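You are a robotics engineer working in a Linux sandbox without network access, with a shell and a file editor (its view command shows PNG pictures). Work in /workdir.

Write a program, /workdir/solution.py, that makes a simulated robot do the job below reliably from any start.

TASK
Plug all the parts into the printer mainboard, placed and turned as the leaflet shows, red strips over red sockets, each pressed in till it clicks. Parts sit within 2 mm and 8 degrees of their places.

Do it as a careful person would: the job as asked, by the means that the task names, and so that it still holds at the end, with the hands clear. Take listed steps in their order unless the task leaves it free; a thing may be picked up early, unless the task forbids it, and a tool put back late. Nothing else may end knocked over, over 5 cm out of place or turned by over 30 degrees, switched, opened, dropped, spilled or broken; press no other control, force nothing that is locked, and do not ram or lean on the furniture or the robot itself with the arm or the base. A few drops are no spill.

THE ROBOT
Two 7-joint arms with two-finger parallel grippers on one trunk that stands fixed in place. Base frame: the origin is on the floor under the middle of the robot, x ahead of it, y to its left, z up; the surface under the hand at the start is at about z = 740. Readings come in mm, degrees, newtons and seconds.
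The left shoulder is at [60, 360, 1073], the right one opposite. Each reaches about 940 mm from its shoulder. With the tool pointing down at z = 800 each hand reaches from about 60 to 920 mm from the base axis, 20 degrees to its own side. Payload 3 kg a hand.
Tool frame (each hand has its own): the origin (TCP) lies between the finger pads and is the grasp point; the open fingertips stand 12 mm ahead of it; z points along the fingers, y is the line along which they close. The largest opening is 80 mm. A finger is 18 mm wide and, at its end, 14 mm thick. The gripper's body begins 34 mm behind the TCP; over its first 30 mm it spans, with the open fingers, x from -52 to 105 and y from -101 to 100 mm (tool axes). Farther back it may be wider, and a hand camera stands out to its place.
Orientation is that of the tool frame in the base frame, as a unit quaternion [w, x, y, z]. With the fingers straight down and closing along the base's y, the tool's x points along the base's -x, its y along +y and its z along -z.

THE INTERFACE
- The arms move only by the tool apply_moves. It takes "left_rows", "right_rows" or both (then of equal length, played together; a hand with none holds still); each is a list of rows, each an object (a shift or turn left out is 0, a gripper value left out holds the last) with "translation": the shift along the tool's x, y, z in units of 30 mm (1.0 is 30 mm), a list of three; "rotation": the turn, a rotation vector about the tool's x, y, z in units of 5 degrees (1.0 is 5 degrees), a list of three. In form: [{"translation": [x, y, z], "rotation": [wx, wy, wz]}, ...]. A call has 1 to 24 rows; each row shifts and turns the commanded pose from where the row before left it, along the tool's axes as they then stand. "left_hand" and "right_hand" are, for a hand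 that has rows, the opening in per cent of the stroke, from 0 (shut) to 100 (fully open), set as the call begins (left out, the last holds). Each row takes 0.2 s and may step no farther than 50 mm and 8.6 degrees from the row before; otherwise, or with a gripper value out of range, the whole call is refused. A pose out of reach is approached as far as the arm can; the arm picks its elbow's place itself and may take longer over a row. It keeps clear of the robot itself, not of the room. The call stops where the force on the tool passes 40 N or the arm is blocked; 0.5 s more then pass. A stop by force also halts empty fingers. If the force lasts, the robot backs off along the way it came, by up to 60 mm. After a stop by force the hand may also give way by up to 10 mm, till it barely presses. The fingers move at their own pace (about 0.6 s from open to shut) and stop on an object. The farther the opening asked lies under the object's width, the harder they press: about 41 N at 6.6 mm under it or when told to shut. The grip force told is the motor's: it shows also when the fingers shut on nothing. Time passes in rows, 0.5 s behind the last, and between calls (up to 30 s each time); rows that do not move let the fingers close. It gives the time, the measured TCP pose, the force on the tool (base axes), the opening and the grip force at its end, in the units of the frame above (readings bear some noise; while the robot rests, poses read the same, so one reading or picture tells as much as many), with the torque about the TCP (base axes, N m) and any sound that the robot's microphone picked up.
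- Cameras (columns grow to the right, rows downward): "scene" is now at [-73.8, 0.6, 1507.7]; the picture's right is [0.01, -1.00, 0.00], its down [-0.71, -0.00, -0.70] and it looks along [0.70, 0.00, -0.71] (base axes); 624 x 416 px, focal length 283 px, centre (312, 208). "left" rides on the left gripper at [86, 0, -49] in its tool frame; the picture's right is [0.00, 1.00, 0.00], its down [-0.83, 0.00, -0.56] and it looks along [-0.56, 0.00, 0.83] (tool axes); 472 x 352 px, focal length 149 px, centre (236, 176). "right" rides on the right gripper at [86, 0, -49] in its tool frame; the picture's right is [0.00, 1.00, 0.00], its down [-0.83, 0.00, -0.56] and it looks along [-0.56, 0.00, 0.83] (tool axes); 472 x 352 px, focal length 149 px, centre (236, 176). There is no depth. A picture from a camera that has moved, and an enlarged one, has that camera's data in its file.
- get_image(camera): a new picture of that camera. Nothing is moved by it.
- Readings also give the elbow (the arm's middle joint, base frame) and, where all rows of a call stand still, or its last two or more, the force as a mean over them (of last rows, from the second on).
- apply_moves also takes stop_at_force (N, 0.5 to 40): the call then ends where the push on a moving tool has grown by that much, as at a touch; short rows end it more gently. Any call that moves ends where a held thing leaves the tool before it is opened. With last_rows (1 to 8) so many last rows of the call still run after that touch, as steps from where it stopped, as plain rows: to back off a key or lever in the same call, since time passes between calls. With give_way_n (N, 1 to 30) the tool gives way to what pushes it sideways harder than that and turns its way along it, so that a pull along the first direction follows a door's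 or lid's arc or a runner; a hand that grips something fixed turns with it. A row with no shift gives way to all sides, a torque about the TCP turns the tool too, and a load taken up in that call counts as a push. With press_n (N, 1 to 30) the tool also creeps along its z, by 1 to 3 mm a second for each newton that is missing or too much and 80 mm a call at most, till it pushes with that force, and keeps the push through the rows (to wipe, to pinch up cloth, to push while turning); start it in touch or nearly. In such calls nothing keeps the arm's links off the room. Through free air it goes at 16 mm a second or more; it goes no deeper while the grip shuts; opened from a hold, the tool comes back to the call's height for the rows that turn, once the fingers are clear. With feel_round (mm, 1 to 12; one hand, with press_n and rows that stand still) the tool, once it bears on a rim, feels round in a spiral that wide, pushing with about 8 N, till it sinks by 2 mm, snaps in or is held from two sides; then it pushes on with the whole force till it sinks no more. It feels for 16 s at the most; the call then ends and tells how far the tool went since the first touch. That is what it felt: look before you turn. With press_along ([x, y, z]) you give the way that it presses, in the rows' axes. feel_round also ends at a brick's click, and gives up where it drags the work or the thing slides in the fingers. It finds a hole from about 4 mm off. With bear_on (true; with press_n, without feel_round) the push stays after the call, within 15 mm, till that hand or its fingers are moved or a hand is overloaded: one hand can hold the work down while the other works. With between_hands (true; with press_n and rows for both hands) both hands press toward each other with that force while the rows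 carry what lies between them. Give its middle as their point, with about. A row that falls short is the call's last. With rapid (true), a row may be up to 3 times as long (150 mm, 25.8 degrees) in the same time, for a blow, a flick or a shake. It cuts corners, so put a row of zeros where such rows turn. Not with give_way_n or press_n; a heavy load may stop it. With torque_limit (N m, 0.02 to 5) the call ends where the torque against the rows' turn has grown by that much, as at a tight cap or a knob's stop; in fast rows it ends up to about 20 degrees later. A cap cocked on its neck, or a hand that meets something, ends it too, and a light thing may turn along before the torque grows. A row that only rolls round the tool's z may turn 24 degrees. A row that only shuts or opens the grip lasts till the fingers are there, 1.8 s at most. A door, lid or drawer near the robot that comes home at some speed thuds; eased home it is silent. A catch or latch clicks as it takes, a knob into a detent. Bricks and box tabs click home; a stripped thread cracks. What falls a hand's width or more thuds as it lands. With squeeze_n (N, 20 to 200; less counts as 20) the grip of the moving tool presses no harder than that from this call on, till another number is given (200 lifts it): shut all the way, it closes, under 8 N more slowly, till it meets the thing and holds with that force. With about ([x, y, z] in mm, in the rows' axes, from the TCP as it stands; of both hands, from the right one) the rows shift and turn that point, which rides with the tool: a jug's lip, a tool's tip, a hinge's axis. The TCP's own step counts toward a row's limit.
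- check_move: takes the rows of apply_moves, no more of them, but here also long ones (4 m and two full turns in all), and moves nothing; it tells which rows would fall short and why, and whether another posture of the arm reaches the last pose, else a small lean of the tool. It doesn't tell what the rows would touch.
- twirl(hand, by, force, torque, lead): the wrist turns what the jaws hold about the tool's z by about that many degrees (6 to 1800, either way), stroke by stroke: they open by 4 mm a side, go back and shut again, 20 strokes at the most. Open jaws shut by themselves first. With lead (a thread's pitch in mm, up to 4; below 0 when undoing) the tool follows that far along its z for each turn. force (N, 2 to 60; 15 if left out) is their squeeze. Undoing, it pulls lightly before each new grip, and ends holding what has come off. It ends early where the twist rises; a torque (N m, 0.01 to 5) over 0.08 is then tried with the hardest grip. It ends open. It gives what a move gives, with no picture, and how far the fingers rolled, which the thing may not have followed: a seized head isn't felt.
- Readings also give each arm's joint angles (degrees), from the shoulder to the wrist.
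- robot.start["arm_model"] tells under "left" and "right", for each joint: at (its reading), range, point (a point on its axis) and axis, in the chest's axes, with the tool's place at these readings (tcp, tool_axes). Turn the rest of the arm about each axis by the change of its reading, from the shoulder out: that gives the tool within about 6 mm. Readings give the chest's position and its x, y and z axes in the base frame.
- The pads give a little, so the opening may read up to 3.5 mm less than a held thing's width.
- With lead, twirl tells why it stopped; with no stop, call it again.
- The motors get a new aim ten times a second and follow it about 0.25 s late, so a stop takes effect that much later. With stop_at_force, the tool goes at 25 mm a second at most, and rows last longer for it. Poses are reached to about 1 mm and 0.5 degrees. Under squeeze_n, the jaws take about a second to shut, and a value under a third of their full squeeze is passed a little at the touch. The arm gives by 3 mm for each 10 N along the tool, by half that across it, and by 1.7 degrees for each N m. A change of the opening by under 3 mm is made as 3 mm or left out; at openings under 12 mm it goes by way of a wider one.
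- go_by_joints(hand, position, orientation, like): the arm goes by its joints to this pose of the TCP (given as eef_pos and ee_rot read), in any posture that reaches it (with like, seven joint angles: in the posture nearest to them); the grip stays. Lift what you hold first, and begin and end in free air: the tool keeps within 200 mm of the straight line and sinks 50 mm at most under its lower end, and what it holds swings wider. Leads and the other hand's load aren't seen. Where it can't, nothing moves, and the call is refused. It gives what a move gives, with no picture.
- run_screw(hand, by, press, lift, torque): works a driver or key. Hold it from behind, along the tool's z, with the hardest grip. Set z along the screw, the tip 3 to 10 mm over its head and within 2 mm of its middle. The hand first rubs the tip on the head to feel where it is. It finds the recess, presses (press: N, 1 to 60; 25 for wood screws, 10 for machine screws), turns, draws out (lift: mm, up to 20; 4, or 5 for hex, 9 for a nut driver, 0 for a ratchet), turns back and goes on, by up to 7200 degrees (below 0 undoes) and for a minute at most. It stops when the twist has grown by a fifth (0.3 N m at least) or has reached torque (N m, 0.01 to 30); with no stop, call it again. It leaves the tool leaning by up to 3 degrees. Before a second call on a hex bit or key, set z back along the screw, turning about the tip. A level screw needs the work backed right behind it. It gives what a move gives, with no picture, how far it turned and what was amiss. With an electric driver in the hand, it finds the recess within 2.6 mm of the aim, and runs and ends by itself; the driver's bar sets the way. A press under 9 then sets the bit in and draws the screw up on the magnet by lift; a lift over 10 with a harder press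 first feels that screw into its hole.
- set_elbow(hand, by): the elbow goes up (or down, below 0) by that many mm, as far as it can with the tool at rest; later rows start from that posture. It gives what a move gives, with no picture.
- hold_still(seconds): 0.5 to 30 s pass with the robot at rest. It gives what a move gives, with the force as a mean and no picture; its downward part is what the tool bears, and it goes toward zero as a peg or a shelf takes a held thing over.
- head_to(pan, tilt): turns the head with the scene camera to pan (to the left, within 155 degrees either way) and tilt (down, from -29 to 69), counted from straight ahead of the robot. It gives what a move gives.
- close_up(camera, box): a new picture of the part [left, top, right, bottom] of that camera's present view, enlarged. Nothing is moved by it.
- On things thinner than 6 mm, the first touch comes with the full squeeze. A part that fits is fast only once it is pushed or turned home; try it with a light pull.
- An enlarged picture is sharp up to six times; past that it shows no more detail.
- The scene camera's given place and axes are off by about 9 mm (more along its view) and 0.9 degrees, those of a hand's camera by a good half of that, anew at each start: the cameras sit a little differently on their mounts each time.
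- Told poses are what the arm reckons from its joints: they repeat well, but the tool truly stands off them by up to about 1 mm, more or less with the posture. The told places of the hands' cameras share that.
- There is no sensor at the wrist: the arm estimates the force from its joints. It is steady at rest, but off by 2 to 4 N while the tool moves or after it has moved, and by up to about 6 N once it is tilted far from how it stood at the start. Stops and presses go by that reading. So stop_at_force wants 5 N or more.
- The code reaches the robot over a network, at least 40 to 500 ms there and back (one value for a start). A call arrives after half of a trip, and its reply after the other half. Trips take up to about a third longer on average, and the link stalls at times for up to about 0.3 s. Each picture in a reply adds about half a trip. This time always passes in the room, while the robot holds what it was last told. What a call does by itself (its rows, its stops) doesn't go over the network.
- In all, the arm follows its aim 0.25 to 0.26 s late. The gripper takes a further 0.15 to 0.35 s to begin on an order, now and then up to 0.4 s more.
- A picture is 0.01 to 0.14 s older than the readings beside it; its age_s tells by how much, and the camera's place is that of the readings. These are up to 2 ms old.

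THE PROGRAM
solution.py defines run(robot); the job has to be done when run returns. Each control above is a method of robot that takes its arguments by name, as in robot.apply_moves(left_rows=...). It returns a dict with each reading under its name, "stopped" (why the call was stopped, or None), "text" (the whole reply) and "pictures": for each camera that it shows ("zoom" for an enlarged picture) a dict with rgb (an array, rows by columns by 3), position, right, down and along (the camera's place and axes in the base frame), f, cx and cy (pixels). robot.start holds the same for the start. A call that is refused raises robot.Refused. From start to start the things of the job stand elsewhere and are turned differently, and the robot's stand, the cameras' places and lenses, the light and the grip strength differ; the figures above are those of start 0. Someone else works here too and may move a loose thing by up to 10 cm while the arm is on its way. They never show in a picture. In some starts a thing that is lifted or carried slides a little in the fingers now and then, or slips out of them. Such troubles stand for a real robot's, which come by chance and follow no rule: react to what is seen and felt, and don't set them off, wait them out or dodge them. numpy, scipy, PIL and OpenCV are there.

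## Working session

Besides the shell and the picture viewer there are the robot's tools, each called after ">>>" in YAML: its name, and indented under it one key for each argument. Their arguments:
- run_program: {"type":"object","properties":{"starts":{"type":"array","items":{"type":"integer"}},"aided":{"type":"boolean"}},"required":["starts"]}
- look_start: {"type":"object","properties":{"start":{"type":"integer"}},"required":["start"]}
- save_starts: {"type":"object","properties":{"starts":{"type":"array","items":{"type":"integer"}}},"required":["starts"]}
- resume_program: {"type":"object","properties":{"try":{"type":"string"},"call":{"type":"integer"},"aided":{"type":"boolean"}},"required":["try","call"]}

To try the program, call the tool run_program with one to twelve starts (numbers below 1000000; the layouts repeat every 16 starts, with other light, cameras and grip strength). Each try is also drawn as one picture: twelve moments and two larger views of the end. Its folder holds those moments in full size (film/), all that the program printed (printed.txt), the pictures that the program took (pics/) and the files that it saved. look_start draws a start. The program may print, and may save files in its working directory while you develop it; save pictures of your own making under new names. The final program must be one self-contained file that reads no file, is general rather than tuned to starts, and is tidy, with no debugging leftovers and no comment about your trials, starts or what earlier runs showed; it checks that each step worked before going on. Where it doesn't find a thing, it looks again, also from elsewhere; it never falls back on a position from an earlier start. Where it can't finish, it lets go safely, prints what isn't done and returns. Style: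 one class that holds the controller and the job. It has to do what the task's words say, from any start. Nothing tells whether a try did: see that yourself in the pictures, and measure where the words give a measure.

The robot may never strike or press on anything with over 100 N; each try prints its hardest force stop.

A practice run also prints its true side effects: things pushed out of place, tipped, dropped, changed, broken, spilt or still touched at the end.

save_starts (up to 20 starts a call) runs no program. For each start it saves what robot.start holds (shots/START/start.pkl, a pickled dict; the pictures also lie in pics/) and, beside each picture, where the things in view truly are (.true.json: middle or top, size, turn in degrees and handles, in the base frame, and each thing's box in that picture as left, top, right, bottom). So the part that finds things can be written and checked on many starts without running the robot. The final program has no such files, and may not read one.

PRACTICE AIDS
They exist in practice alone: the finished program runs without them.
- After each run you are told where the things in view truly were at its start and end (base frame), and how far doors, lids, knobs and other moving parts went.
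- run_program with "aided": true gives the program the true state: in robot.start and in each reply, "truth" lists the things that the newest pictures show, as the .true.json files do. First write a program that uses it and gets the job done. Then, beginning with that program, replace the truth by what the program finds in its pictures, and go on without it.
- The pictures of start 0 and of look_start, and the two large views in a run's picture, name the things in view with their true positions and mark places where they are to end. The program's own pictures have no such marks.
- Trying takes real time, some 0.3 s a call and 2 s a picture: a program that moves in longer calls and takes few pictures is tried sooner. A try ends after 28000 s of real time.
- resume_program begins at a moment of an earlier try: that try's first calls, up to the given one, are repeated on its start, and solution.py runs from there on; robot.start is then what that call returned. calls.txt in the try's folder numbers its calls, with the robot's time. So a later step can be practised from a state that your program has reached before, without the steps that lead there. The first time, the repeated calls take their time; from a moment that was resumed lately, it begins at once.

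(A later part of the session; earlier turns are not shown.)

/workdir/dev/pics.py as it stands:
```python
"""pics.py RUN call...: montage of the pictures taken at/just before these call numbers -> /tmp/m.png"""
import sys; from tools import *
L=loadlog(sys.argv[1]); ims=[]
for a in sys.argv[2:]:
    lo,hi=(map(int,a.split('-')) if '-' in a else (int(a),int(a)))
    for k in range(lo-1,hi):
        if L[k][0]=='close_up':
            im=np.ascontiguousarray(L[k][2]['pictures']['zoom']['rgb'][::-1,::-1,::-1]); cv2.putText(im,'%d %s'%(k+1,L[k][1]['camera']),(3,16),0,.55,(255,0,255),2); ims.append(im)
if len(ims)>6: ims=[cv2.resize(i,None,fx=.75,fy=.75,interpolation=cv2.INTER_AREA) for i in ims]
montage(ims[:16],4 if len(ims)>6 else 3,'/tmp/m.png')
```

```bash
cd /workdir && sed -n 690,960p dev/f_job.py
```

```text
    def pass_on(self, giver, taking):
        """The other hand takes the part by its top."""
        taker, held = OTHER[giver], self.held[giver]
        debug("PASS", held.kind.name, giver, taking.merit, taking.place[:3, 2])
        self.failed_poses.append(taking.place)
        self.bring(giver, taking.place)
        self.look_in_hand(giver)
        grasp = taking_grasp(held.kind, held.pose, self.opening(giver) + 1, taking.top)
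        part = Record(kind=held.kind, pose=self.tool(giver) @ held.pose)
        if not held.sure or not grasp or grasp.merit < 5.8 or slack(taker, part.pose @ grasp.tool) < 0:
            return
        self.travel(grasp.opening, **{taker: part.pose @ grasp.tool @ shift(z=-40)})
        try:
            self.held = {giver: None, taker: self.take(taker, part, grasp)}
            self.grip(giver, max(self.opening(giver) + 8, 12))
        finally:
            self.play({hand: line(self.aim[hand], self.aim[hand] @ shift(z=-40), 15.0) for hand in HANDS})
        self.failed_poses.pop()
        self.park(giver)
        self.look_in_hand(taker, self.held[taker].guesses)

    def sight_board(self, hand, step, views=()):
        """Fits the board anew as this hand sees it round a socket; gives how far that socket was off."""
        board, before = self.fixtures[BOARD.name], self.seat(step)
        views = [*views, self.look(hand, before[:3, 3], 130.0)]
        if self.refit(board, views) < 0.5 and self.refit(board, views + [self.look(hand)], 120) < 0.4:
            raise RuntimeError("the mainboard isn't where it was")
        return apart(before, self.seat(step))[0]

    def sight_pins(self, hand, seat):
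        """Fits the board, and the part over its socket, as its own hand and the other one see them.

        Gives the part's place relative to its seat.
        """
        own, board = self.look_at_held(hand), self.fixtures[BOARD.name]
        self.sight_board(hand, seat.step, [own])
        side = self.look(OTHER[hand], self.seat(seat.step)[:3, 3])
        others = self.covers([own], board.pose[:3, 3], board) + [(part.kind.shape, part.pose) for part in self.carried()]
        seen = fit(BOARD.shape, board.pose, [side], (4, 3, 2, 2, 1, 1), others, (board.pose, [3, 3, 3, 0.3, 0.3, 0.3]))
        debug("side", seen.share, (seen.pose - board.pose)[:3, 3], rotvec(seen.pose @ inverse(board.pose)))
        side.camera = board.pose @ inverse(seen.pose) @ side.camera
        self.fit_in_hand(hand, [own, side] if seen.share > 0.3 else [own])
        return (inverse(self.seat(seat.step)) @ self.tool(hand) @ self.held[hand].pose)[:3, 3]

    def push(self, hand, home, limit, mouth=np.inf):
        """Pushes straight down till the part clicks or the force passes the limit, then eases off.

        home is the tool's level with the part seated; higher than mouth over that, the push stays light.
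        """
        rest, self.clicked = self.force(hand), False
        while not self.clicked:
            force, height = self.force(hand) - rest, self.tool(hand)[2, 3] - home
            debug("  push", height, force)
            if force[2] > (LIGHT_PUSH if height > mouth else limit) or height < -4 or self.aim[hand][2, 3] < home - 30:
                break
            sideways = 0.1 * (force[:2] - np.clip(force[:2], -1, 1))
            if not self.play({hand: [shift(*sideways, -1.5) @ self.aim[hand]]}):
                break
        debug("pushed", self.clicked, self.tool(hand)[2, 3] - home, self.force(hand) - rest)
        self.move(hand, self.tool(hand))

    def plug(self, hand, seat):
        """Sets the held part into its socket and presses it in, while the other hand watches from the side."""
        held, watcher = self.held[hand], OTHER[hand]
        kind = held.kind
        debug("PLUG", kind.name, hand, seat.step, seat.way, seat.spare)

        def target(height, x=0.0, y=0.0):
            return self.seat(seat.step) @ shift(x, y, height) @ turn(z=seat.way) @ inverse(held.pose)

        if not self.fixtures_known:
            self.locate(self.fixtures[BOARD.name], hand)
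        for _ in range(3):
            self.bring(hand, target(CEILING - self.seat(seat.step)[2, 3] + kind.pins))
            if self.sight_board(hand, seat.step, [self.look_at_held(hand)]) < 8:
                break
        socket = self.seat(seat.step)
        yaw = heading(socket[:, 1]) - 45 * SIDE[watcher] - heading(socket[:3, 3] - shoulder(watcher))
        self.travel(80.0, 120.0, **{watcher: self.viewpoint(watcher, socket[:3, 3], 290, 55, yaw)})
        self.sight_pins(hand, seat)
        for x, y in AIM_OFFSETS:
            if not self.move(hand, target(kind.pins + 7), 5.0, stop_at_force=8):
                raise RuntimeError(f"the {kind.name} met something over its socket")
            self.sight_pins(hand, seat)
            if not held.sure or not self.can_plug(hand, seat):
                return self.withdraw(hand)
            self.move(hand, target(kind.pins + 3, x, y), 5.0)
            self.hone(hand, target(kind.pins + 3, x, y), 0.2)
            self.push(hand, target(0)[2, 3], FIRM_PUSH, np.inf if kind.tight else 0.55 * kind.pins)
            debug("ERROR", kind.name, (inverse(self.seat(seat.step)) @ self.tool(hand) @ held.pose)[:3, 3], (x, y))
            if self.clicked:
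                break
            offset = self.sight_pins(hand, seat)
            debug("OFFSET", offset)
            if held.sure and offset[2] < kind.pins - 1.5 and norm(offset[:2]) < 2:
                self.push(hand, target(0)[2, 3], FULL_PUSH)
                break
            self.move(hand, shift(z=5) @ self.aim[hand], 2.0)
        else:
            held.sure = False
            return self.withdraw(hand)
        self.held[hand], self.presses[seat.step] = None, 0
        self.grip(hand, max(self.opening(hand) + 6, 12))
        self.withdraw(hand)
        self.check_seated(hand, seat, self.clicked)

    def press_home(self, part, seat):
        """Presses with shut fingers on the top of a part that stands in its socket."""
        kind = part.kind
        grips = [shift(z=kind.top + TIP) @ turn(z=yaw) @ DOWN for yaw in (0, 180)]
        hand, grip = max(itertools.product(HANDS, grips), key=lambda way: reach(way[0], self.seat(seat.step) @ way[1]))
        debug("PRESS", kind.name, hand, seat.step)
        self.presses[seat.step] += 1
        self.loose = [other for other in self.loose if other is not part]
        self.bring(hand, hovering(self.seat(seat.step) @ grip), 12.0)
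        self.sight_board(hand, seat.step)
        self.grip(hand, 0)
        self.move(hand, shift(z=kind.pins + 3) @ self.seat(seat.step) @ grip, 5.0, stop_at_force=8)
        self.push(hand, (self.seat(seat.step) @ grip)[2, 3], FULL_PUSH)
        self.withdraw(hand)
        self.grip(hand, 40)
        self.check_seated(hand, seat, True)

    def sits(self, hand, step):
        """Whether a step's part is seen in its place, from where the hand stands or else from one of two sides."""
        kind, way = STEPS[step][0], self.seated[step]
        for yaw in (None, -40, 40):
            if yaw:
                self.bring(hand, self.viewpoint(hand, self.seat(step)[:3, 3], 135, 34, yaw))
            self.sight_board(hand, step)
            seat = self.seat(step, way)
            views = [self.look(hand, apply(seat, kind.middle), 50.0)]
            others = [(shape, T) for shape, T in self.covers(views, seat[:3, 3]) if not close(T, seat, 1, 1)]
            found = rate(kind, seat, views, (3, 2, 2, 1, 1), others, (seat, [1, 1, 1, 1, 1, 2]))
            debug("SITS", kind.name, yaw, found.share, found.length, found.colours, found.merit, (inverse(seat) @ found.pose)[:3, 3], rotvec(inverse(seat) @ found.pose))
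            shot("sits", kind.shape, found.pose, views, others)
            if found.share > 0.4 and found.colours > 15 and found.merit > 45 and close(found.pose, seat, 1.5, 6):
                return not wrong_way_round(kind, found.pose, views)
        return False

    def check_seated(self, hand, seat, pressed):
        """Counts a step as done if its part was pressed home and is seen to sit in its place."""
        self.seated[seat.step] = seat.way
        self.doubted.add(seat.step)
        if pressed and self.sits(hand, seat.step):
            debug("SEATED", STEPS[seat.step][0].name, "[]")
            self.doubted.remove(seat.step)

    def check_all(self):
        """Looks once more at each part in the board."""
        if not self.fixtures_known:
            self.find_fixtures()
        board = self.fixtures[BOARD.name]
        self.locate(board, "left")
        for step in sorted(self.seated, key=lambda step: STEPS[step][1][0]):
            hand = "left" if STEPS[step][1][0] < 10 else "right"
            point = apply(board.pose, (-45 * SIDE[hand], 0, 20))
            if norm(self.aim[hand][:3, 3] - point) > 100:
                self.bring(hand, self.viewpoint(hand, point, 150, 30, 0))
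            if not self.sits(hand, step):
                debug("DOUBT", STEPS[step][0].name, step)
                self.doubted.add(step)

    # ------------------------------------------------------------ the job

    def go_on_with(self, hand, kind):
        """Plugs in the part that a hand holds, passes it on, or sets it down to take it anew."""
        held = self.held[hand]
        held.tries += 1
        if held.kind is kind and held.sure and held.tries <= 3:
            seat = self.best_seat(hand, kind, inverse(held.pose))
            if self.can_plug(hand, seat):
                return self.plug(hand, seat)
            taking = self.best_taking(hand, kind, held.pose, self.opening(hand) + 1)
            if taking:
                return self.pass_on(hand, taking)
        return self.put_down(hand)

    def advance(self, kind):
        """Does the next thing that brings a part of this kind nearer to its socket.

        What has fallen onto the board is taken off first, since it is in the way of the other parts.
        """
        for hand in HANDS:
            if self.held[hand]:
                return self.go_on_with(hand, kind)
        if not self.fixtures_known:
            self.find_fixtures()
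        if any(kind is missing for missing in self.wanted()):
            self.find_parts()
        own = [part for part in self.loose if part.kind is kind]
        for part in own:
            if self.standing_in(part):
                return self.press_home(part, self.standing_in(part))
        fallen = [part for part in self.loose if not self.standing_in(part)
                  and self.over(BOARD.name, apply(part.pose, part.kind.shape.corners))]
        for parts in (fallen, own):
            grasp = max(filter(None, map(self.best_grasp, parts)), key=lambda grasp: grasp.merit, default=None)
            push = next(filter(None, map(self.best_sweep, parts)), None) if not grasp or grasp.merit < 0.5 else None
            if push or grasp:
                return self.sweep(push) if push else self.pick(grasp)
        self.loose = [part for part in self.loose if part.kind is not kind]
        raise RuntimeError(f"no {kind.name} is found that can be taken")

    def back_off(self):
        """After a setback: notes what has left the hands, and takes them clear of the table."""
        self.fixtures_known = False
        for hand in HANDS:
            self.aim[hand] = self.aim[hand] if close(self.aim[hand], self.tool(hand), 15, 5) else self.tool(hand)
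            held = self.held[hand]
            if held:
                self.grip(hand, 0)
            if held and self.opening(hand) < EMPTY:
                self.expect(held.kind, np.array([*(self.tool(hand) @ held.pose)[:2, 3], TABLE + 10]))
                self.held[hand] = None
            if self.tool(hand)[2, 3] < CEILING + TIP:
                self.withdraw(hand)
        while self.caught:
            self.unwind(self.caught.pop())
        self.park_both()

    def attempt(self, action, *arguments):
        """Runs an action, after backing off if the one before went wrong; tells whether it ran to its end."""
        try:
            if not self.clear:
                self.back_off()
            action(*arguments)
            self.clear = True
        except (RuntimeError, ValueError, self.robot.Refused) as setback:
            debug("SETBACK", action.__name__, type(setback).__name__[:3], setback)
            self.setbacks, self.clear = self.setbacks + 1, False
        return self.clear

    def work(self):
        """Does the open steps in the leaflet's order; a kind of part that goes wrong too often is left for later."""
        patience = {kind.name: 30 + 10 * sum(own is kind for own, _ in STEPS) for kind in KINDS}
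        while True:
            while self.doubted and not any(self.held.values()):
                step = self.doubted.pop()
                self.expect(STEPS[step][0], apply(self.seat(step), STEPS[step][0].middle))
                del self.seated[step]
            kind = next((kind for kind in KINDS if self.open_steps(kind) and patience[kind.name] > 0), None)
            if not kind:
                return
            patience[kind.name] -= 1 if self.attempt(self.advance, kind) else 4

    def let_go(self):
        """Sets down what the hands still hold, and takes them clear."""
        for hand in HANDS:
            if self.held[hand]:
                self.put_down(hand)
        self.park_both()

    def run(self):
        for _ in range(3):
            self.work()
            checked = self.attempt(self.let_go) and self.attempt(self.check_all)
            missing = [kind.name for step, (kind, _) in enumerate(STEPS) if step not in self.seated or step in self.doubted]
            if checked and not missing:
                break
        if not any(self.attempt(self.let_go) for _ in range(3)):
            print("The hands aren't clear.")
        print(f"Not plugged in: {', '.join(missing)}." if missing else "All parts are plugged in.")


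def run(robot):
    Assembly(robot).run()
```

```bash
cd /workdir && cat dev/d_search.py
```

```text
from b_models import *
from c_match import *
# ---------------------------------------------------------------- finding shapes by their colours

# Ranges of hue, saturation and value, and how much a match counts.
COLOURS = {
    "red": ((343, 372), (0.45, 2), (0.12, 2), 1.0),
    "orange": ((13, 35), (0.62, 2), (0.15, 2), 1.0),
    "yellow": ((39, 66), (0.63, 2), (0.20, 2), 1.0),
    "gold": ((28, 62), (0.56, 2), (0.15, 2), 0.3),
    "green": ((88, 150), (0.30, 2), (0.10, 2), 1.0),
    "board": ((95, 175), (0.25, 2), (0.08, 2), 1.0),
    "dark": ((110, 175), (0.35, 2), (0.05, 0.55), 1.0),
    "pale": ((85, 165), (0.15, 0.55), (0.30, 2), 1.0),
    "blue": ((190, 250), (0.36, 2), (0.08, 2), 1.0),
    "black": (None, (-1, 0.60), (-1, 0.30), 1.0),
    "grey": (None, (-1, 0.24), (0.25, 2), 0.7),
    "metal": (None, (-1, 0.28), (-1, 2), 0.7),
}
COLOUR_NAMES = list(COLOURS)
ALIKE = {"gold": ("yellow", "orange"), "green": ("mark",)}


def sphere_points(count):
    z = 1 - (2 * np.arange(count) + 1) / count
    angle = np.arange(count) * np.pi * (3 - np.sqrt(5))
    return np.c_[np.sqrt(1 - z ** 2) * np.cos(angle), np.sqrt(1 - z ** 2) * np.sin(angle), z]


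DIRECTIONS = sphere_points(200)


def colour_maps(view):
    """For each colour, how surely each pixel has it; on the board, only what is brighter than it counts as green."""
    if "colours" not in view.cache:
        smooth = cv2.GaussianBlur(view.rgb, (0, 0), 0.7) / 255
        hue, saturation, value = cv2.split(cv2.cvtColor(np.clip(smooth, 0, 1), cv2.COLOR_RGB2HSV))

        def within(x, span, soft):
            return np.clip(0.5 + np.minimum(x - span[0], span[1] - x) / soft, 0, 1)

        maps = []
        for hues, saturations, values, _ in COLOURS.values():
            sure = within(saturation, saturations, 0.12) * within(value, values, 0.1)
            if hues:
                sure *= within(wrap(hue - np.mean(hues)) + np.mean(hues), hues, 6)
            maps.append(sure)
        black = maps[COLOUR_NAMES.index("black")]
        black[:] = np.maximum(black, within(value, (-1, 0.17), 0.06))
        if view.board is not None:
            green = maps[COLOUR_NAMES.index("green")]
            rows, columns = np.nonzero(green)
            flat = apply(inverse(view.board), on_level(view, np.c_[columns, rows], TABLE + 12))[:, :2]
            on_board = tuple(np.c_[rows, columns][np.all(np.abs(flat) < BOARD.half + 4, 1)].T)
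            if len(on_board[0]):
                green[on_board] *= within(value[on_board], (1.5 * np.median(value[on_board]), 2), 0.06)
        view.cache["colours"] = np.array(maps, np.float32)
    return view.cache["colours"]


def colour_map(view, colour):
    return colour_maps(view)[COLOUR_NAMES.index(colour)]


def evidence(view, blur, doubt):
    """For each colour, what it says for a pose that a pixel should have it; a common colour says little."""
    key = ("evidence", blur, doubt)
    if key not in view.cache:
        layers = []
        for sure, (*_, weight) in zip(colour_maps(view), COLOURS.values()):
            layer = weight * (sure * (1 - sure.mean()) - doubt * (1 - sure))
            layers.append(cv2.copyMakeBorder(cv2.GaussianBlur(layer, (0, 0), blur), 1, 1, 1, 1, cv2.BORDER_CONSTANT))
        view.cache[key] = np.array(layers)
    return view.cache[key]


def surface(shape, count=700):
    """Points on the shape's skin with their colours, and the area each shows toward each direction."""
    if not hasattr(shape, "skin"):
        random = np.random.default_rng(0)
        triangles, faces = [], []
        for cloud, own in zip(shape.clouds, shape.ranges):
            hull = ConvexHull(cloud)
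            triangles.append(cloud[hull.simplices])
            faces.append(own.start + np.argmax(hull.equations[:, :3] @ shape.planes[own, :3].T, 1))
        triangles, faces = np.vstack(triangles), np.concatenate(faces)
        areas = norm(np.cross(triangles[:, 1] - triangles[:, 0], triangles[:, 2] - triangles[:, 0])) / 2
        chosen = np.searchsorted(np.cumsum(areas), (np.arange(2 * count) + 0.5) / (2 * count) * areas.sum())
        points = np.einsum("nk,nkc->nc", random.dirichlet([1, 1, 1], len(chosen)), triangles[chosen])
        normals = shape.planes[faces[chosen], :3]
        shown = np.maximum(DIRECTIONS @ normals.T, 0) * areas.sum() / len(chosen)
        for own in shape.ranges:
            height = (points + 0.003 * normals) @ shape.planes[own, :3].T + shape.planes[own, 3]
            for row, slope in zip(shown, DIRECTIONS @ shape.planes[own, :3].T + 1e-9):
                row *= (-height[:, slope < 0] / slope[slope < 0]).max(1, initial=0) >= (
                    -height[:, slope > 0] / slope[slope > 0]).min(1)
        keep = shown.mean(0) > 0.15 * shown.mean()
        colours = np.array([COLOUR_NAMES.index(name.split()[0]) for name in shape.colours[faces[chosen]]])
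        shape.skin = Record(points=points[keep].astype(np.float32), colours=colours[keep],
                            shown=shown[:, keep].astype(np.float32), middle=points.mean(0))
    return shape.skin


def shown_areas(skin, poses, view):
    toward = view.camera[:3, 3] - poses[:, :3, :3] @ skin.middle - poses[:, :3, 3]
    return skin.shown[np.argmax(np.einsum("kij,ki->kj", poses[:, :3, :3], toward) @ DIRECTIONS.T, 1)]


def colour_scores(shape, poses, views, blur):
    """For each pose, the area in mm2 that has the expected colours less the area that has not."""
    skin = surface(shape)
    total = np.zeros(len(poses))
    for view in views:
        to_pixels = (view.lens @ (inverse(view.camera) @ poses)[:, :3]).astype(np.float32)
        distance = norm(apply(poses[0], skin.middle) - view.camera[:3, 3])
        layers = evidence(view, max(0.5 * round(2 * blur * view.lens[0, 0] / distance), 0.5), shape.doubt)
        for chunk in np.array_split(np.arange(len(poses)), 1 + len(poses) // 400):
            q = to_pixels[chunk, :, :3] @ skin.points.T + to_pixels[chunk, :, 3:]
            depth = np.maximum(q[:, 2], 1)
            u = np.clip(q[:, 0] / depth + 1.5, 0, layers.shape[2] - 1).astype(int)
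            v = np.clip(q[:, 1] / depth + 1.5, 0, layers.shape[1] - 1).astype(int)
            total[chunk] += (layers[skin.colours, v, u] * shown_areas(skin, poses[chunk], view)).sum(1)
    return total / len(views)


def climb(shape, T, views, spread, blur, rounds=8, tries=80):
    """A random search round the pose for the best colour score; spread is in base axes."""
    random = np.random.default_rng(0)
    middle, spread = surface(shape).middle, np.array(spread, float)
    for k in range(rounds):
        steps = random.normal(size=(tries, 6)) * spread * 0.78 ** k
        steps[0] = 0
        poses = np.tile(np.eye(4), (tries, 1, 1))
        poses[:, :3, :3] = Rotation.from_rotvec(steps[:, 3:], degrees=True).as_matrix() @ T[:3, :3]
        poses[:, :3, 3] = apply(T, middle) + steps[:, :3] - poses[:, :3, :3] @ middle
        step = steps[np.argsort(-colour_scores(shape, poses, views, blur))[:tries // 12]].mean(0)
        axes = turn(*step[3:])[:3, :3] @ T[:3, :3]
        T = pose(apply(T, middle) + step[:3] - axes @ middle, axes)
    return T, colour_scores(shape, T[None], views, blur)[0]


def patches(mask, least):
    """The pixels of each connected patch, the largest first."""
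    count, labels, stats, _ = cv2.connectedComponentsWithStats(mask.astype(np.uint8))
    found = []
    for k in np.argsort(-stats[1:, 4]) + 1:
        left, top, width, height, area = stats[k]
        if area >= least:
            found.append(np.argwhere(labels[top:top + height, left:left + width] == k)[:, ::-1] + [left, top])
    return found


def all_turns():
    turns = [Rotation.align_vectors([[0, 0, 1]], [up])[0] for up in sphere_points(130)]
    yaws = Rotation.from_euler("z", np.arange(0, 360, 18)[:, None], degrees=True)
    return np.vstack([(yaws * tilt).as_matrix() for tilt in turns])


TURNS = all_turns()


def search(kind, colour, centre, views, keep):
    """Likely poses of a part whose colour is seen round the centre: lying in each of its ways, or turned anyhow."""
    skin = surface(kind.shape)
    main = skin.colours == COLOUR_NAMES.index(colour)
    lying = [np.array([(turn(z=yaw) @ rest)[:3, :3] for yaw in range(0, 360, 10)]) for rest in kind.rests]
    found = []
    for turns, count, tilt in [(TURNS, keep, 9)] + [(turns, 2, 0) for turns in lying]:
        poses = np.tile(np.eye(4), (len(turns), 1, 1))
        poses[:, :3, :3], poses[:, :3, 3] = turns, centre
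        areas = sum(shown_areas(skin, poses, view)[:, main] for view in views) + 1e-6
        poses[:, :3, 3] -= np.einsum("kij,kj->ki", turns, areas @ skin.points[main] / areas.sum(1, keepdims=True))
        scores = colour_scores(kind.shape, poses, views, 1.0)
        for _ in range(count):
            best = np.argmax(scores)
            scores[np.einsum("kij,ij->k", turns, turns[best]) > 1 + 2 * np.cos(np.radians(40))] = -np.inf
            found.append(climb(kind.shape, poses[best], views, [1.5] * 3 + [tilt, tilt, 9], 0.6, rounds=7, tries=60))
    return [T for T, _ in sorted(found, key=lambda entry: -entry[1])[:keep]]


def search_resting(kind, centre, floor, views):
    """For each way in which a part rests on a level floor, its likeliest poses round the centre."""
    steps, found = np.arange(-12, 12.1, 2.0), []
    for rest in kind.rests:
        middle = shift(*-apply(rest, kind.middle)[:2]) @ rest
        turned = np.array([turn(z=yaw) @ middle for yaw in range(0, 360, 10)])
        poses = np.vstack([shift(centre[0] + x, centre[1] + y, floor) @ turned for x in steps for y in steps])
        scores = colour_scores(kind.shape, poses, views, 1.0)
        for _ in range(2):
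            found.append(poses[np.argmax(scores)])
            scores[np.einsum("kij,ij->k", poses[:, :3, :3], found[-1][:3, :3]) > 2.8] = -np.inf
    return found


def search_standing(fixture, views, middle, reach, yaws):
    """The poses on the table, within reach of the middle, where a fixture's colours agree best."""
    steps = np.arange(-reach, reach + 1, 20.0)
    spots = np.array([(middle[0] + x, middle[1] + y, TABLE) for x in steps[np.abs(steps) < 330] for y in steps])
    poses = np.array([turn(z=yaw) for yaw in yaws]).repeat(len(spots), 0)
    poses[:, :3, 3] = np.tile(spots, (len(yaws), 1))
    scores = colour_scores(fixture.whole, poses, views, 8.0)
    found = []
    for _ in range(3):
        best = poses[np.argmax(scores)]
        scores[norm(poses[:, :3, 3] - best[:3, 3]) < 70] = -np.inf
        found.append(climb(fixture.whole, best, views, [8, 8, 0, 0, 0, 4], 2.0))
    return [T for T, _ in sorted(found, key=lambda entry: -entry[1])]


def fit_standing(fixture, T, views, scales, others=(), play=0.5):
    """Fits a fixture that stands level on the table, give or take the play in mm and degrees."""
    level = pose([*T[:2, 3], TABLE], turn(z=heading(T[:, 0]))[:3, :3])
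    return fit(fixture.shape, T, views, scales, others, (level, [20, 20, 2 * play, play / 3, play / 3, 10]))


def rate(kind, T, views, scales, others, prior=None, floor=TABLE):
    """Fits a part, and rates the result by its edges and by its colours."""
    found = fit(kind.shape, T, views, scales, others, prior)
    found.kind, found.colours = kind, colour_scores(kind.shape, found.pose[None], views, 0.3)[0]
    sunk = max(floor - 1.5 - apply(found.pose, kind.shape.corners)[:, 2].min(), 0)
    found.merit = found.share * (found.length + 0.5 * max(found.colours, 0)) / (1 + sunk / 5)
    return found


def best_of(fits):
    return max(fits, key=lambda found: found.merit)


def wrong_way_round(kind, T, views):
    """Whether a part that has only one right way round shows the colours of the other way."""
    own, turned = colour_scores(kind.shape, np.array([T, T @ turn(z=180)]), views, 0.3)
    return len(kind.ways) == 1 and turned > own + 30


def better_way(found, views, others, lead=1.0):
    """The fit of the same part turned round, or turned over if that is better by the lead; else the fit given."""
    kind = found.kind
    if wrong_way_round(kind, found.pose, views):
        return rate(kind, found.pose @ turn(z=180), views, (2, 2, 1, 1), others)
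    rivals = [rate(kind, found.pose @ twin, views, (2, 2, 1, 1), others) for twin in kind.twins if twin[2, 2] < 0.9]
    return max([found] + rivals, key=lambda rival: rival.merit * (lead if rival is found else 1))


def recognise(kind, guesses, views, others):
    """The best fit of a kind of part from these guesses, and from the poses that look much like the best."""
    rough = sorted((rate(kind, T, views, (4, 3, 2), others) for T in guesses), key=lambda found: -found.merit)
    rough = rough[:2] + [rate(kind, rough[0].pose @ twin, views, (4, 3, 2), others) for twin in kind.twins]
    rough.sort(key=lambda found: -found.merit)
    return better_way(best_of(rate(kind, found.pose, views, (2, 2, 1, 1), others) for found in rough[:3]), views, others)


def fit_held(kind, guesses, views, others):
    """The best fit of a part that may have slid or swung between the fingers; all is in the tool's frame."""
    def tried(T, scales):
        found = rate(kind, T, views, scales, others, (T, [4, 0.5, 4, 1.5, 8, 1.5]), -np.inf)
        found.merit = found.share * found.length
        return found

    best = best_of(tried(T, scales) for T in guesses for scales in ((2, 2, 1, 1), (4, 3, 2, 2, 1, 1)))
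    start = best.pose
    near = [(x, 0, 0) for x in (-2.5, 2.5)] + [(0, z, 0) for z in (-2.5, 2.5)] + [(0, 0, swing) for swing in (-10, 10)]
    far = itertools.product((-5, 0, 5), (-4, 0, 4, 8), (-40, -20, 0, 20, 40))
    for slides, lead in ((near, 1.05), (far, 1.3)):
        best.merit *= lead
        rough = [tried(shift(x, 0, z) @ turn(y=swing) @ start, (4, 3, 2)) for x, z, swing in slides]
        rough.sort(key=lambda found: -found.merit)
        best = best_of([best] + [tried(found.pose, (2, 2, 1, 1)) for found in rough[:2]])
        if best.share > 0.5:
            break
    return best


def passes_for(name, colour):
    """Whether a face of this name may look like this colour; all but a tray's floor may lie in deep shade."""
    return "floor" not in name if colour == "black" else bool({*name.split()} & {colour, *ALIKE.get(colour, ())})


def colour_spots(view, colour, things):
    """Patches of a colour that none of the known things accounts for: their middles and sizes in mm2.

    A black patch has to be much darker than all round it.
    """
    per_mm = view.lens[0, 0] / norm(on_level(view, np.array(view.rgb.shape[1::-1]) / 2, TABLE) - view.camera[:3, 3])
    mask = colour_map(view, colour) > 0.5
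    if colour == "black":
        value = cv2.GaussianBlur(view.rgb.max(2), (0, 0), 0.7)
        mask &= value < 0.6 * cv2.morphologyEx(value, cv2.MORPH_CLOSE, np.ones((2 * int(20 * per_mm) + 1,) * 2))
    mask = cv2.morphologyEx(mask.astype(np.uint8), cv2.MORPH_CLOSE, np.ones((3, 3)))
    pixels = np.argwhere(mask)[:, ::-1].astype(float)
    covered = np.zeros_like(mask)
    for thing in things:
        face = cast(thing.kind.whole, thing.pose, view, pixels)[0]
        alike = np.array([passes_for(name, colour) or thing.kind is LEAFLET for name in thing.kind.whole.colours])
        covered[tuple(pixels[(face >= 0) & alike[face], ::-1].astype(int).T)] = 1
    if colour == "black":
        covered[tuple(pixels[cast(*view.fingers, view, pixels)[0] >= 0, ::-1].astype(int).T)] = 1
    covered = cv2.dilate(covered, np.ones((2 * int(2.5 * per_mm) + 1,) * 2, np.uint8))
    spots = []
    for patch in patches(mask > covered, 8):
        point = on_level(view, patch.mean(0), TABLE + 10)
        area = len(patch) * (apply(inverse(view.camera), point)[2] / view.lens[0, 0]) ** 2
        if (50 if colour == "black" else 20) < area < 1500:
            spots.append(Record(colour=colour, point=point, area=area, eye=view.camera[:3, 3], ray=sight(view, patch.mean(0))))
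    return spots


def crossing(spots):
    """The point nearest to the lines of sight to these spots, drawn lightly to the height of a lying part."""
    across = [np.eye(3) - np.outer(spot.ray, spot.ray) for spot in spots] + [np.diag([0, 0, 0.01])]
    through = [spot.eye for spot in spots] + [spots[0].point]
    return np.linalg.solve(sum(across), sum(A @ point for A, point in zip(across, through)))


def table_edges(view):
    """The near edge (x) and the right and left ones (y) of the table, from a picture that shows them."""
    xs, ys = np.arange(540, 0, -5.0), np.arange(-900, 901, 5.0)
    grid = project(view, np.stack(np.broadcast_arrays(xs[:, None], ys, TABLE), -1)).astype(np.float32)
    rgb = cv2.remap(cv2.GaussianBlur(view.rgb, (0, 0), 1), grid, None, cv2.INTER_LINEAR)
    tint = rgb / (rgb.sum(2, keepdims=True) + 1)
    wood = norm(tint - np.median(tint[:20, np.abs(ys) < 300], (0, 1))) < 0.045
    rows = np.argmax(np.cumsum(wood[:, np.abs(ys) < 420].mean(1) - 0.7))
    across = np.cumsum(wood[:rows + 1].mean(0) - 0.4)
    return Record(near=xs[rows], right=ys[np.argmin(across)], left=ys[np.argmax(across)])
```

```bash
cd /workdir && python3 dev/pics.py runs/025_start108 1030-1033 1047-1050 1068-1071 2>&1 | head; ls runs/025_start108/shots | tail -30; grep -n "card\|CARD" dev/b_models.py
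```

```text
1071_200.jpg
1090_201.jpg
1092_202.jpg
1094_203.jpg
1097_204.jpg
1100_205.jpg
1108_206.jpg
1108_207.jpg
1110_208.jpg
1116_209.jpg
1133_210.jpg
1133_211.jpg
1137_212.jpg
1137_213.jpg
1158_214.jpg
1162_215.jpg
1165_216.jpg
1168_217.jpg
1170_218.jpg
1172_219.jpg
1174_220.jpg
1176_221.jpg
1178_222.jpg
1180_223.jpg
1182_224.jpg
1186_225.jpg
1188_226.jpg
1190_227.jpg
1192_228.jpg
1194_229.jpg
45:def card_solids():
93:CARD = make_kind("memory card", card_solids(), "yellow black gold", 5.0, 6.0, turned_about(4, 180), tight=True)
94:KINDS = [DRIVER, WIRELESS, RELAY, TERMINAL, *FUSES, CARD]
100:STEPS += [(fuse, (x, -40, 20.9)) for fuse, x in zip(FUSES, (-75, -41, -7))] + [(CARD, (30, -44, 24.0))]
107:                  CARD.name: ((0,), (25.8, 3.9))}.get(kind.name, ((0,), (16.4, 2.85)))
134:        colours = {RELAY.name: ["grey white"] * 2, TERMINAL.name: ["green"], CARD.name: ["grey metal"]}
172:                                    (CARD, (62, -40, 16))])
```

View /tmp/m.png

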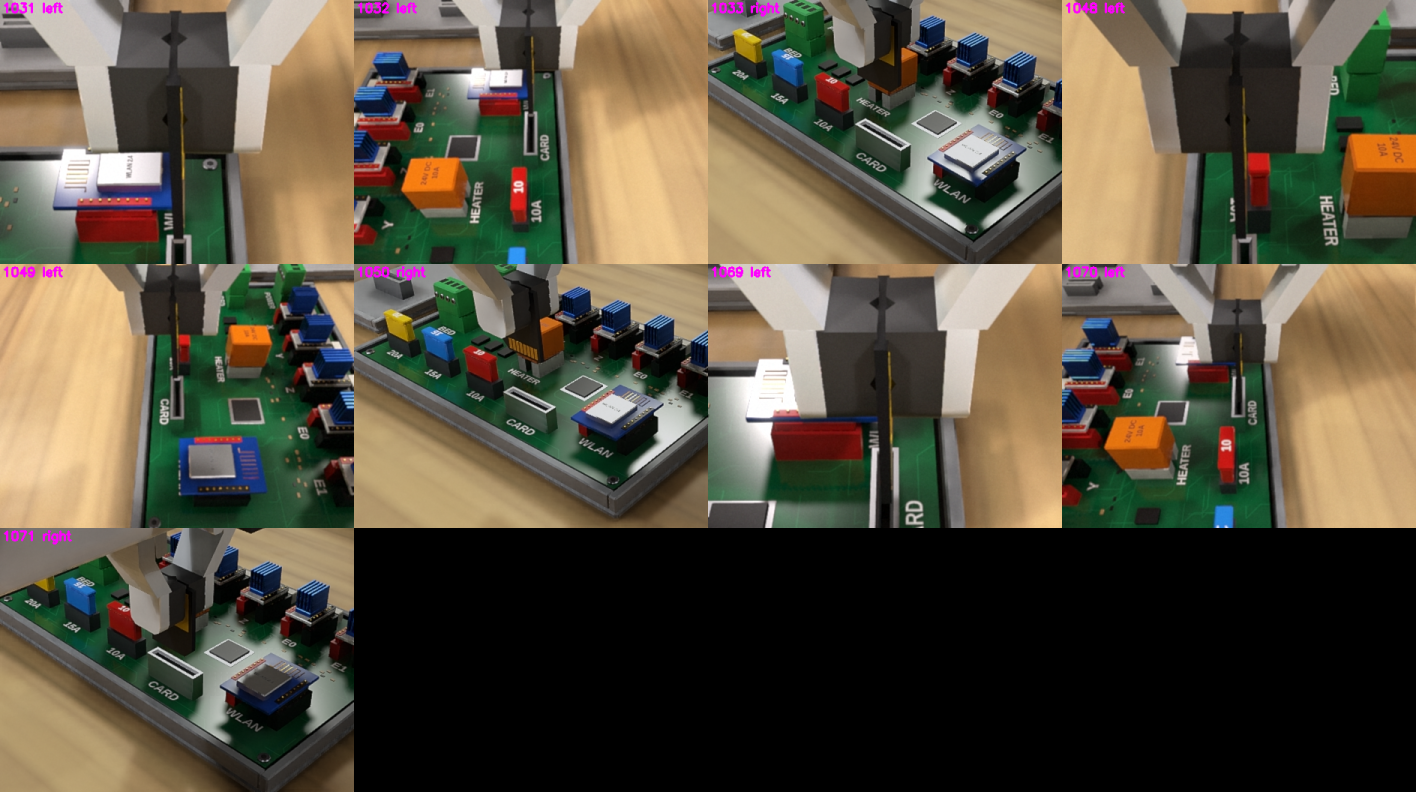

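```bash
cd /workdir && cat dev/way.py dev/offline.py dev/replay.py dev/sits.py; sed -n 1,135p dev/b_models.py
```

```text
"""way.py RUN: replays a run with its own solution.py, and logs the merits of turned twins at each in-hand fit."""
import sys,os,pickle,importlib.util
from replay import *
from tools import loadlog
run=os.path.abspath(sys.argv[1]); log=loadlog(run); d='/tmp/replay_'+os.path.basename(run); os.makedirs(d,exist_ok=True); os.chdir(d)
spec=importlib.util.spec_from_file_location('solution',run+'/solution.py'); m=importlib.util.module_from_spec(spec); spec.loader.exec_module(m); out=[]
def shot(name,shape,T,views,others=()):
    for k in m.KINDS:
        tw=[U for U in k.twins if m.norm(m.rotvec(U))>45]
        if k.shape is shape and name=='in hand' and tw:
            r=[m.rate(k,T@U,views,(2,2,1,1),others,None,-np.inf) for U in [np.eye(4)]+tw]
            out.append((k.name,'%d:%.2f'%(len(views),max(f.merit for f in r[1:])/max(r[0].merit,1))))
m.shot=shot
m.run(Replay(log))
for k in m.KINDS: print(k.name[:6],' '.join(o[1] for o in out if o[0]==k.name))
"""offline.job(RUN): an Assembly with the saved state of a run, for planning tests."""
import pickle
from tools import loadlog
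from f_job import *
import f_job
f_job.debug=lambda *a:None; f_job.shot=lambda *a:None
np.set_printoptions(precision=2,suppress=True,linewidth=200)
K={k.name:k for k in KINDS+[BOARD,LEAFLET,DRIVER_TRAY,FUSE_TRAY]}
def job(run):
    st=pickle.load(open(run+'/state.pkl','rb')); start=loadlog(run,1)[0][2]
    j=Assembly(Record(start=start)); j.mount=st['mount']; j.seated=st['seated']
    j.fixtures={n:Record(kind=K[n],pose=T) for n,T in st['fixtures']}; j.loose=[Record(kind=K[n],pose=T) for n,T in st['loose']]
    return j
def view_at(j,L,k):
    """The view of the close_up call at index k of a log."""
    n,a,o=L[k]; hand=a['camera']; p=o['pictures']['zoom']
    r=[x[2] for x in L[:k] if hand+'_eef_pos' in x[2]][-1]
    tool=pose(r[hand+'_eef_pos'],(told_camera(p)@inverse(MOUNT))[:3,:3]); v=make_view(p,tool@j.mount[hand],j.fixtures["mainboard"].pose)
    v.tool,v.fingers=tool,(make_shape(finger_solids(r[hand+'_grip_width'])),tool); return v
"""replay.py RUN_DIR: runs solution.py (dev build) on the recorded replies; output goes to /tmp/replay."""
import sys,os,pickle,importlib.util
import numpy as np
class End(BaseException): pass
class Replay:
    class Refused(Exception): pass
    def __init__(s,log): s.log=log; s.start=log[0][2]; s.k=0
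    def __getattr__(s,n):
        def f(**k):
            s.k+=1
            if s.k>=len(s.log) or s.log[s.k][0]!=n: raise End('diverged at %d: %s'%(s.k,n))
            return s.log[s.k][2]
        return f
def load():
    spec=importlib.util.spec_from_file_location('solution','/workdir/solution.py'); m=importlib.util.module_from_spec(spec); spec.loader.exec_module(m); return m
if __name__=='__main__':
    from tools import loadlog; log=loadlog(sys.argv[1]); os.makedirs('/tmp/replay',exist_ok=True); os.chdir('/tmp/replay'); os.environ['VERBOSE']='1'
    load().run(Replay(log))
import sys,re,glob,collections,numpy as np
D=collections.defaultdict(list)
for f in glob.glob('/workdir/runs/%s_*/debug.txt'%sys.argv[1]):
    for l in open(f):
        m=re.match(r'\[(\d+) \d+\] SITS ([a-z ]+) (None|-?40) (\S+) (\S+) (\S+) (\S+) \[(.*?)\] \[(.*?)\]',l)
        if m: D[m[2]].append([*map(float,m.groups()[3:7]),np.linalg.norm(np.array(m[8].split(),float)),np.linalg.norm(np.array(m[9].split(),float))])
np.set_printoptions(precision=2,suppress=True,linewidth=200)
print('share length colours merit dist angle')
for k,v in D.items():
    v=np.array(v); print('%-16s'%k,len(v),'min',v.min(0)[:4],'median',np.median(v,0),'max',v.max(0))
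from a_geom import *
# ---------------------------------------------------------------- the things of the job
# A part's origin is where it rests on its socket, with the pins toward -z. In the board,
# all axes agree: x runs to the right of the leaflet's view from above, y to its top.

TABLE = 740.0


def pin_rows(pitch, top):
    solids = []
    for colour, x in (("red", -pitch / 2), ("black", pitch / 2)):
        solids += [(colour, box(2.2, 20.3, (0, 2.5)) + [x, 0, 0]), (colour, box(2.7, 20.3, (top, 4.4)) + [x, 0, 0])]
        solids += [("gold", box(0.66, 0.66, (-6, 0)) + [x, 2.54 * k - 8.89, 0]) for k in range(8)]
    return solids


def driver_solids():
    fins = [("blue", box(1.0, 14.0, (6.6, 16.5)) + [1.98 * k, 0, 0]) for k in range(-2, 3)]
    return pin_rows(12.7, 4.1) + fins + [("grey", box(15.3, 20.4, (2.5, 4.1))), ("blue", box(8.92, 14.0, (4.1, 6.6)))]


def wireless_solids():
    shield = box(15.3, 18.3, (4.0, 7.15), 0.4) + [0, -4.1, 0]
    return pin_rows(22.86, 4.0) + [("blue", box(26.0, 34.0, (2.5, 4.0))), ("grey", shield)]


def relay_solids():
    pins = [("metal", box(0.67, 2.6, (-5.8, 0)) + [x, y, 0]) for x in (-5, 5) for y in (-5.6, 5.6)]
    return [("orange", box(15.5, 20.05, (0, 15.9), 0.68))] + pins


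def terminal_solids():
    solids = [("green", box(20.42, 13.12, (0, 16.15), 0.8)), ("green", box(18.0, 7.03, (-7.9, 0.6), 0.58))]
    ring = [(1.68 * np.cos(a), y, 10.1 + 1.68 * np.sin(a)) for a in np.radians(range(22, 360, 45)) for y in (-7.3, 7.3)]
    for x in (-7.6, -2.53, 2.53, 7.6):
        solids += [("metal mark", np.array(ring) + [x, 0, 0]), ("black mark", box(3.2, 4.8, (16.15, 16.25)) + [x, 0, 0])]
    return solids


def fuse_solids(colour):
    blades = [("metal", box(5.2, 0.55, (-6.45, 0)) + [x, 0, 0]) for x in (-4.7, 4.7)]
    return [(colour, box(18.7, 4.55, (0, 11.0), 0.58)), (colour, box(19.3, 5.5, (10.5, 12.5), 0.46))] + blades


def card_solids():
    outline = [(-12, 20), (12, 20), (12, -8), (8, -12), (-12, -12)]
    contacts = [("gold mark", box(1.8, (1.07, 1.12), (-11.1, -5.8)) + [2.29 * k - 9.6, 0, 0]) for k in range(8)]
    return [("black", np.array([(x, y, z) for x, z in outline for y in (-1.07, 1.07)])),
            ("yellow mark", box(20.2, (-1.12, -1.07), (0.5, 18.1)))] + contacts


def resting_poses(solids):
    """The poses in which a thing lies stably on the level z = 0."""
    volumes = [ConvexHull(corners).volume for _, corners in solids]
    centre = np.average([corners.mean(0) for _, corners in solids], 0, volumes)
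    corners = np.vstack([corners for _, corners in solids])
    rests = []
    for plane in np.unique(ConvexHull(corners).equations.round(4) + 0.0, axis=0):
        T = pose((0, 0, -plane[3]), Rotation.align_vectors([[0, 0, -1]], [plane[:3]])[0].as_matrix())
        feet = apply(T, corners) - apply(T, centre) * [1, 1, 0]
        if ConvexHull(feet[feet[:, 2] < 0.05, :2]).equations[:, 2].max() < -1.5:
            rests.append(T)
    return rests


def make_kind(name, solids, colours, tips, split, twins=(), two_way=False, tight=False):
    """A kind of part, which is spotted by one of its colours.

    The plugging hand's fingertips come down to the height tips; a hand that passes it on holds it below the
    height split. Moved by one of its twins, it looks much the same. A tight one meets its socket's springs at
    the mouth, any other only near its seat.
    """
    shape, solids = make_shape(solids), [solid for solid in solids if "mark" not in solid[0]]
    low, high = shape.corners.min(0), shape.corners.max(0)
    return Record(name=name, shape=shape, whole=shape, colours=colours.split(), tips=tips, split=split, tight=tight,
                  ways=(0, 180) if two_way else (0,), twins=list(twins) + [turn(z=180)] * (not two_way),
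                  rests=resting_poses(solids), middle=(low + high) / 2, pins=-low[2], top=high[2],
                  cloud=point_cloud(solids, 0.8))


def turned_about(height, *angles):
    return [shift(z=height) @ turn(y=angle) @ shift(z=-height) for angle in angles]


PIN_STEPS = [shift(y=2.54), shift(y=-2.54)]
DRIVER = make_kind("stepper driver", driver_solids(), "blue gold", 5.4, 4.8, PIN_STEPS + [shift(x=2), shift(x=-2)])
WIRELESS = make_kind("wireless module", wireless_solids(), "blue gold", -2.0, -2.0, PIN_STEPS, tight=True)
RELAY = make_kind("heater relay", relay_solids(), "orange", 3.0, 6.0, turned_about(8, 90, 180, 270),
                  two_way=True, tight=True)
TERMINAL = make_kind("terminal block", terminal_solids(), "green", 3.0, 5.5, two_way=True)
FUSES = [make_kind(f"{colour} fuse", fuse_solids(colour), colour, 2.0, 5.0, turned_about(6.25, 180),
                   two_way=True, tight=True) for colour in ("yellow", "blue", "red")]
CARD = make_kind("memory card", card_solids(), "yellow black gold", 5.0, 6.0, turned_about(4, 180), tight=True)
KINDS = [DRIVER, WIRELESS, RELAY, TERMINAL, *FUSES, CARD]
DRIVER_PITCH = 29

# The leaflet's steps in their order: which kind of part goes where on the board.
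STEPS = [(DRIVER, (-42 + DRIVER_PITCH * k, 34, 20.2)) for k in range(5)]
STEPS += [(WIRELESS, (68, -26, 20.2)), (RELAY, (-2, -6, 19.8)), (TERMINAL, (-75, 34, 21.8)), (TERMINAL, (-75, -2, 21.8))]
STEPS += [(fuse, (x, -40, 20.9)) for fuse, x in zip(FUSES, (-75, -41, -7))] + [(CARD, (30, -44, 24.0))]


def sockets(kind, at, floor, wall, colours):
    """The sockets for a kind of part, each a block with a dark slot in its top."""
    rows, slot = {DRIVER.name: ((-6.35, 6.35), (2.8, 20.5)), WIRELESS.name: ((-11.43, 11.43), (2.8, 20.5)),
                  RELAY.name: ((-5, 5), (2.85, 15.9)), TERMINAL.name: ((0,), (19.85, 8.8)),
                  CARD.name: ((0,), (25.8, 3.9))}.get(kind.name, ((0,), (16.4, 2.85)))
    solids = []
    for x, colour in zip(rows, colours):
        place = [at[0] + x, at[1], 0]
        solids += [(colour, box(slot[0] + 2 * wall, slot[1] + 2 * wall, (floor, at[2])) + place),
                   (f"black slot in {colour}", box(*slot, (at[2], at[2] + 0.01)) + place)]
    return solids


def walls(length, width, height):
    return [("grey wall", corners + offset) for side in (-1, 1) for corners, offset in (
        (box(3.8, width, (0, height)), [side * (length - 3.8) / 2, 0, 0]),
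        (box(length - 7.6, 3.8, (0, height)), [0, side * (width - 3.8) / 2, 0]))]


def make_fixture(name, solids, plain, holders=(), spacing=1.5):
    """A thing that stands on the table; its plain solids have no edges that are worth fitting."""
    *half, floor = plain[0][1].max(0) if holders else (0, 0, 0)
    return Record(name=name, shape=make_shape(solids), whole=make_shape(solids + plain, 0.1), holders=holders,
                  half=np.array(half), floor=floor,
                  cloud=point_cloud([s for s in solids + plain if "slot" not in s[0]], spacing))


def make_board():
    solids = walls(195.7, 125.7, 13.7) + [("black", box(13.9, 13.9, (12, 13.4)) + [30, -8, 0])]
    solids += [("black", box(6.45, 9.05, (12, 13.9)) + [x, -8, 0]) for x in (-49, -38, -27)]
    for kind, at in STEPS:
        colours = {RELAY.name: ["grey white"] * 2, TERMINAL.name: ["green"], CARD.name: ["grey metal"]}
        if any(kind is fuse for fuse in FUSES):
```

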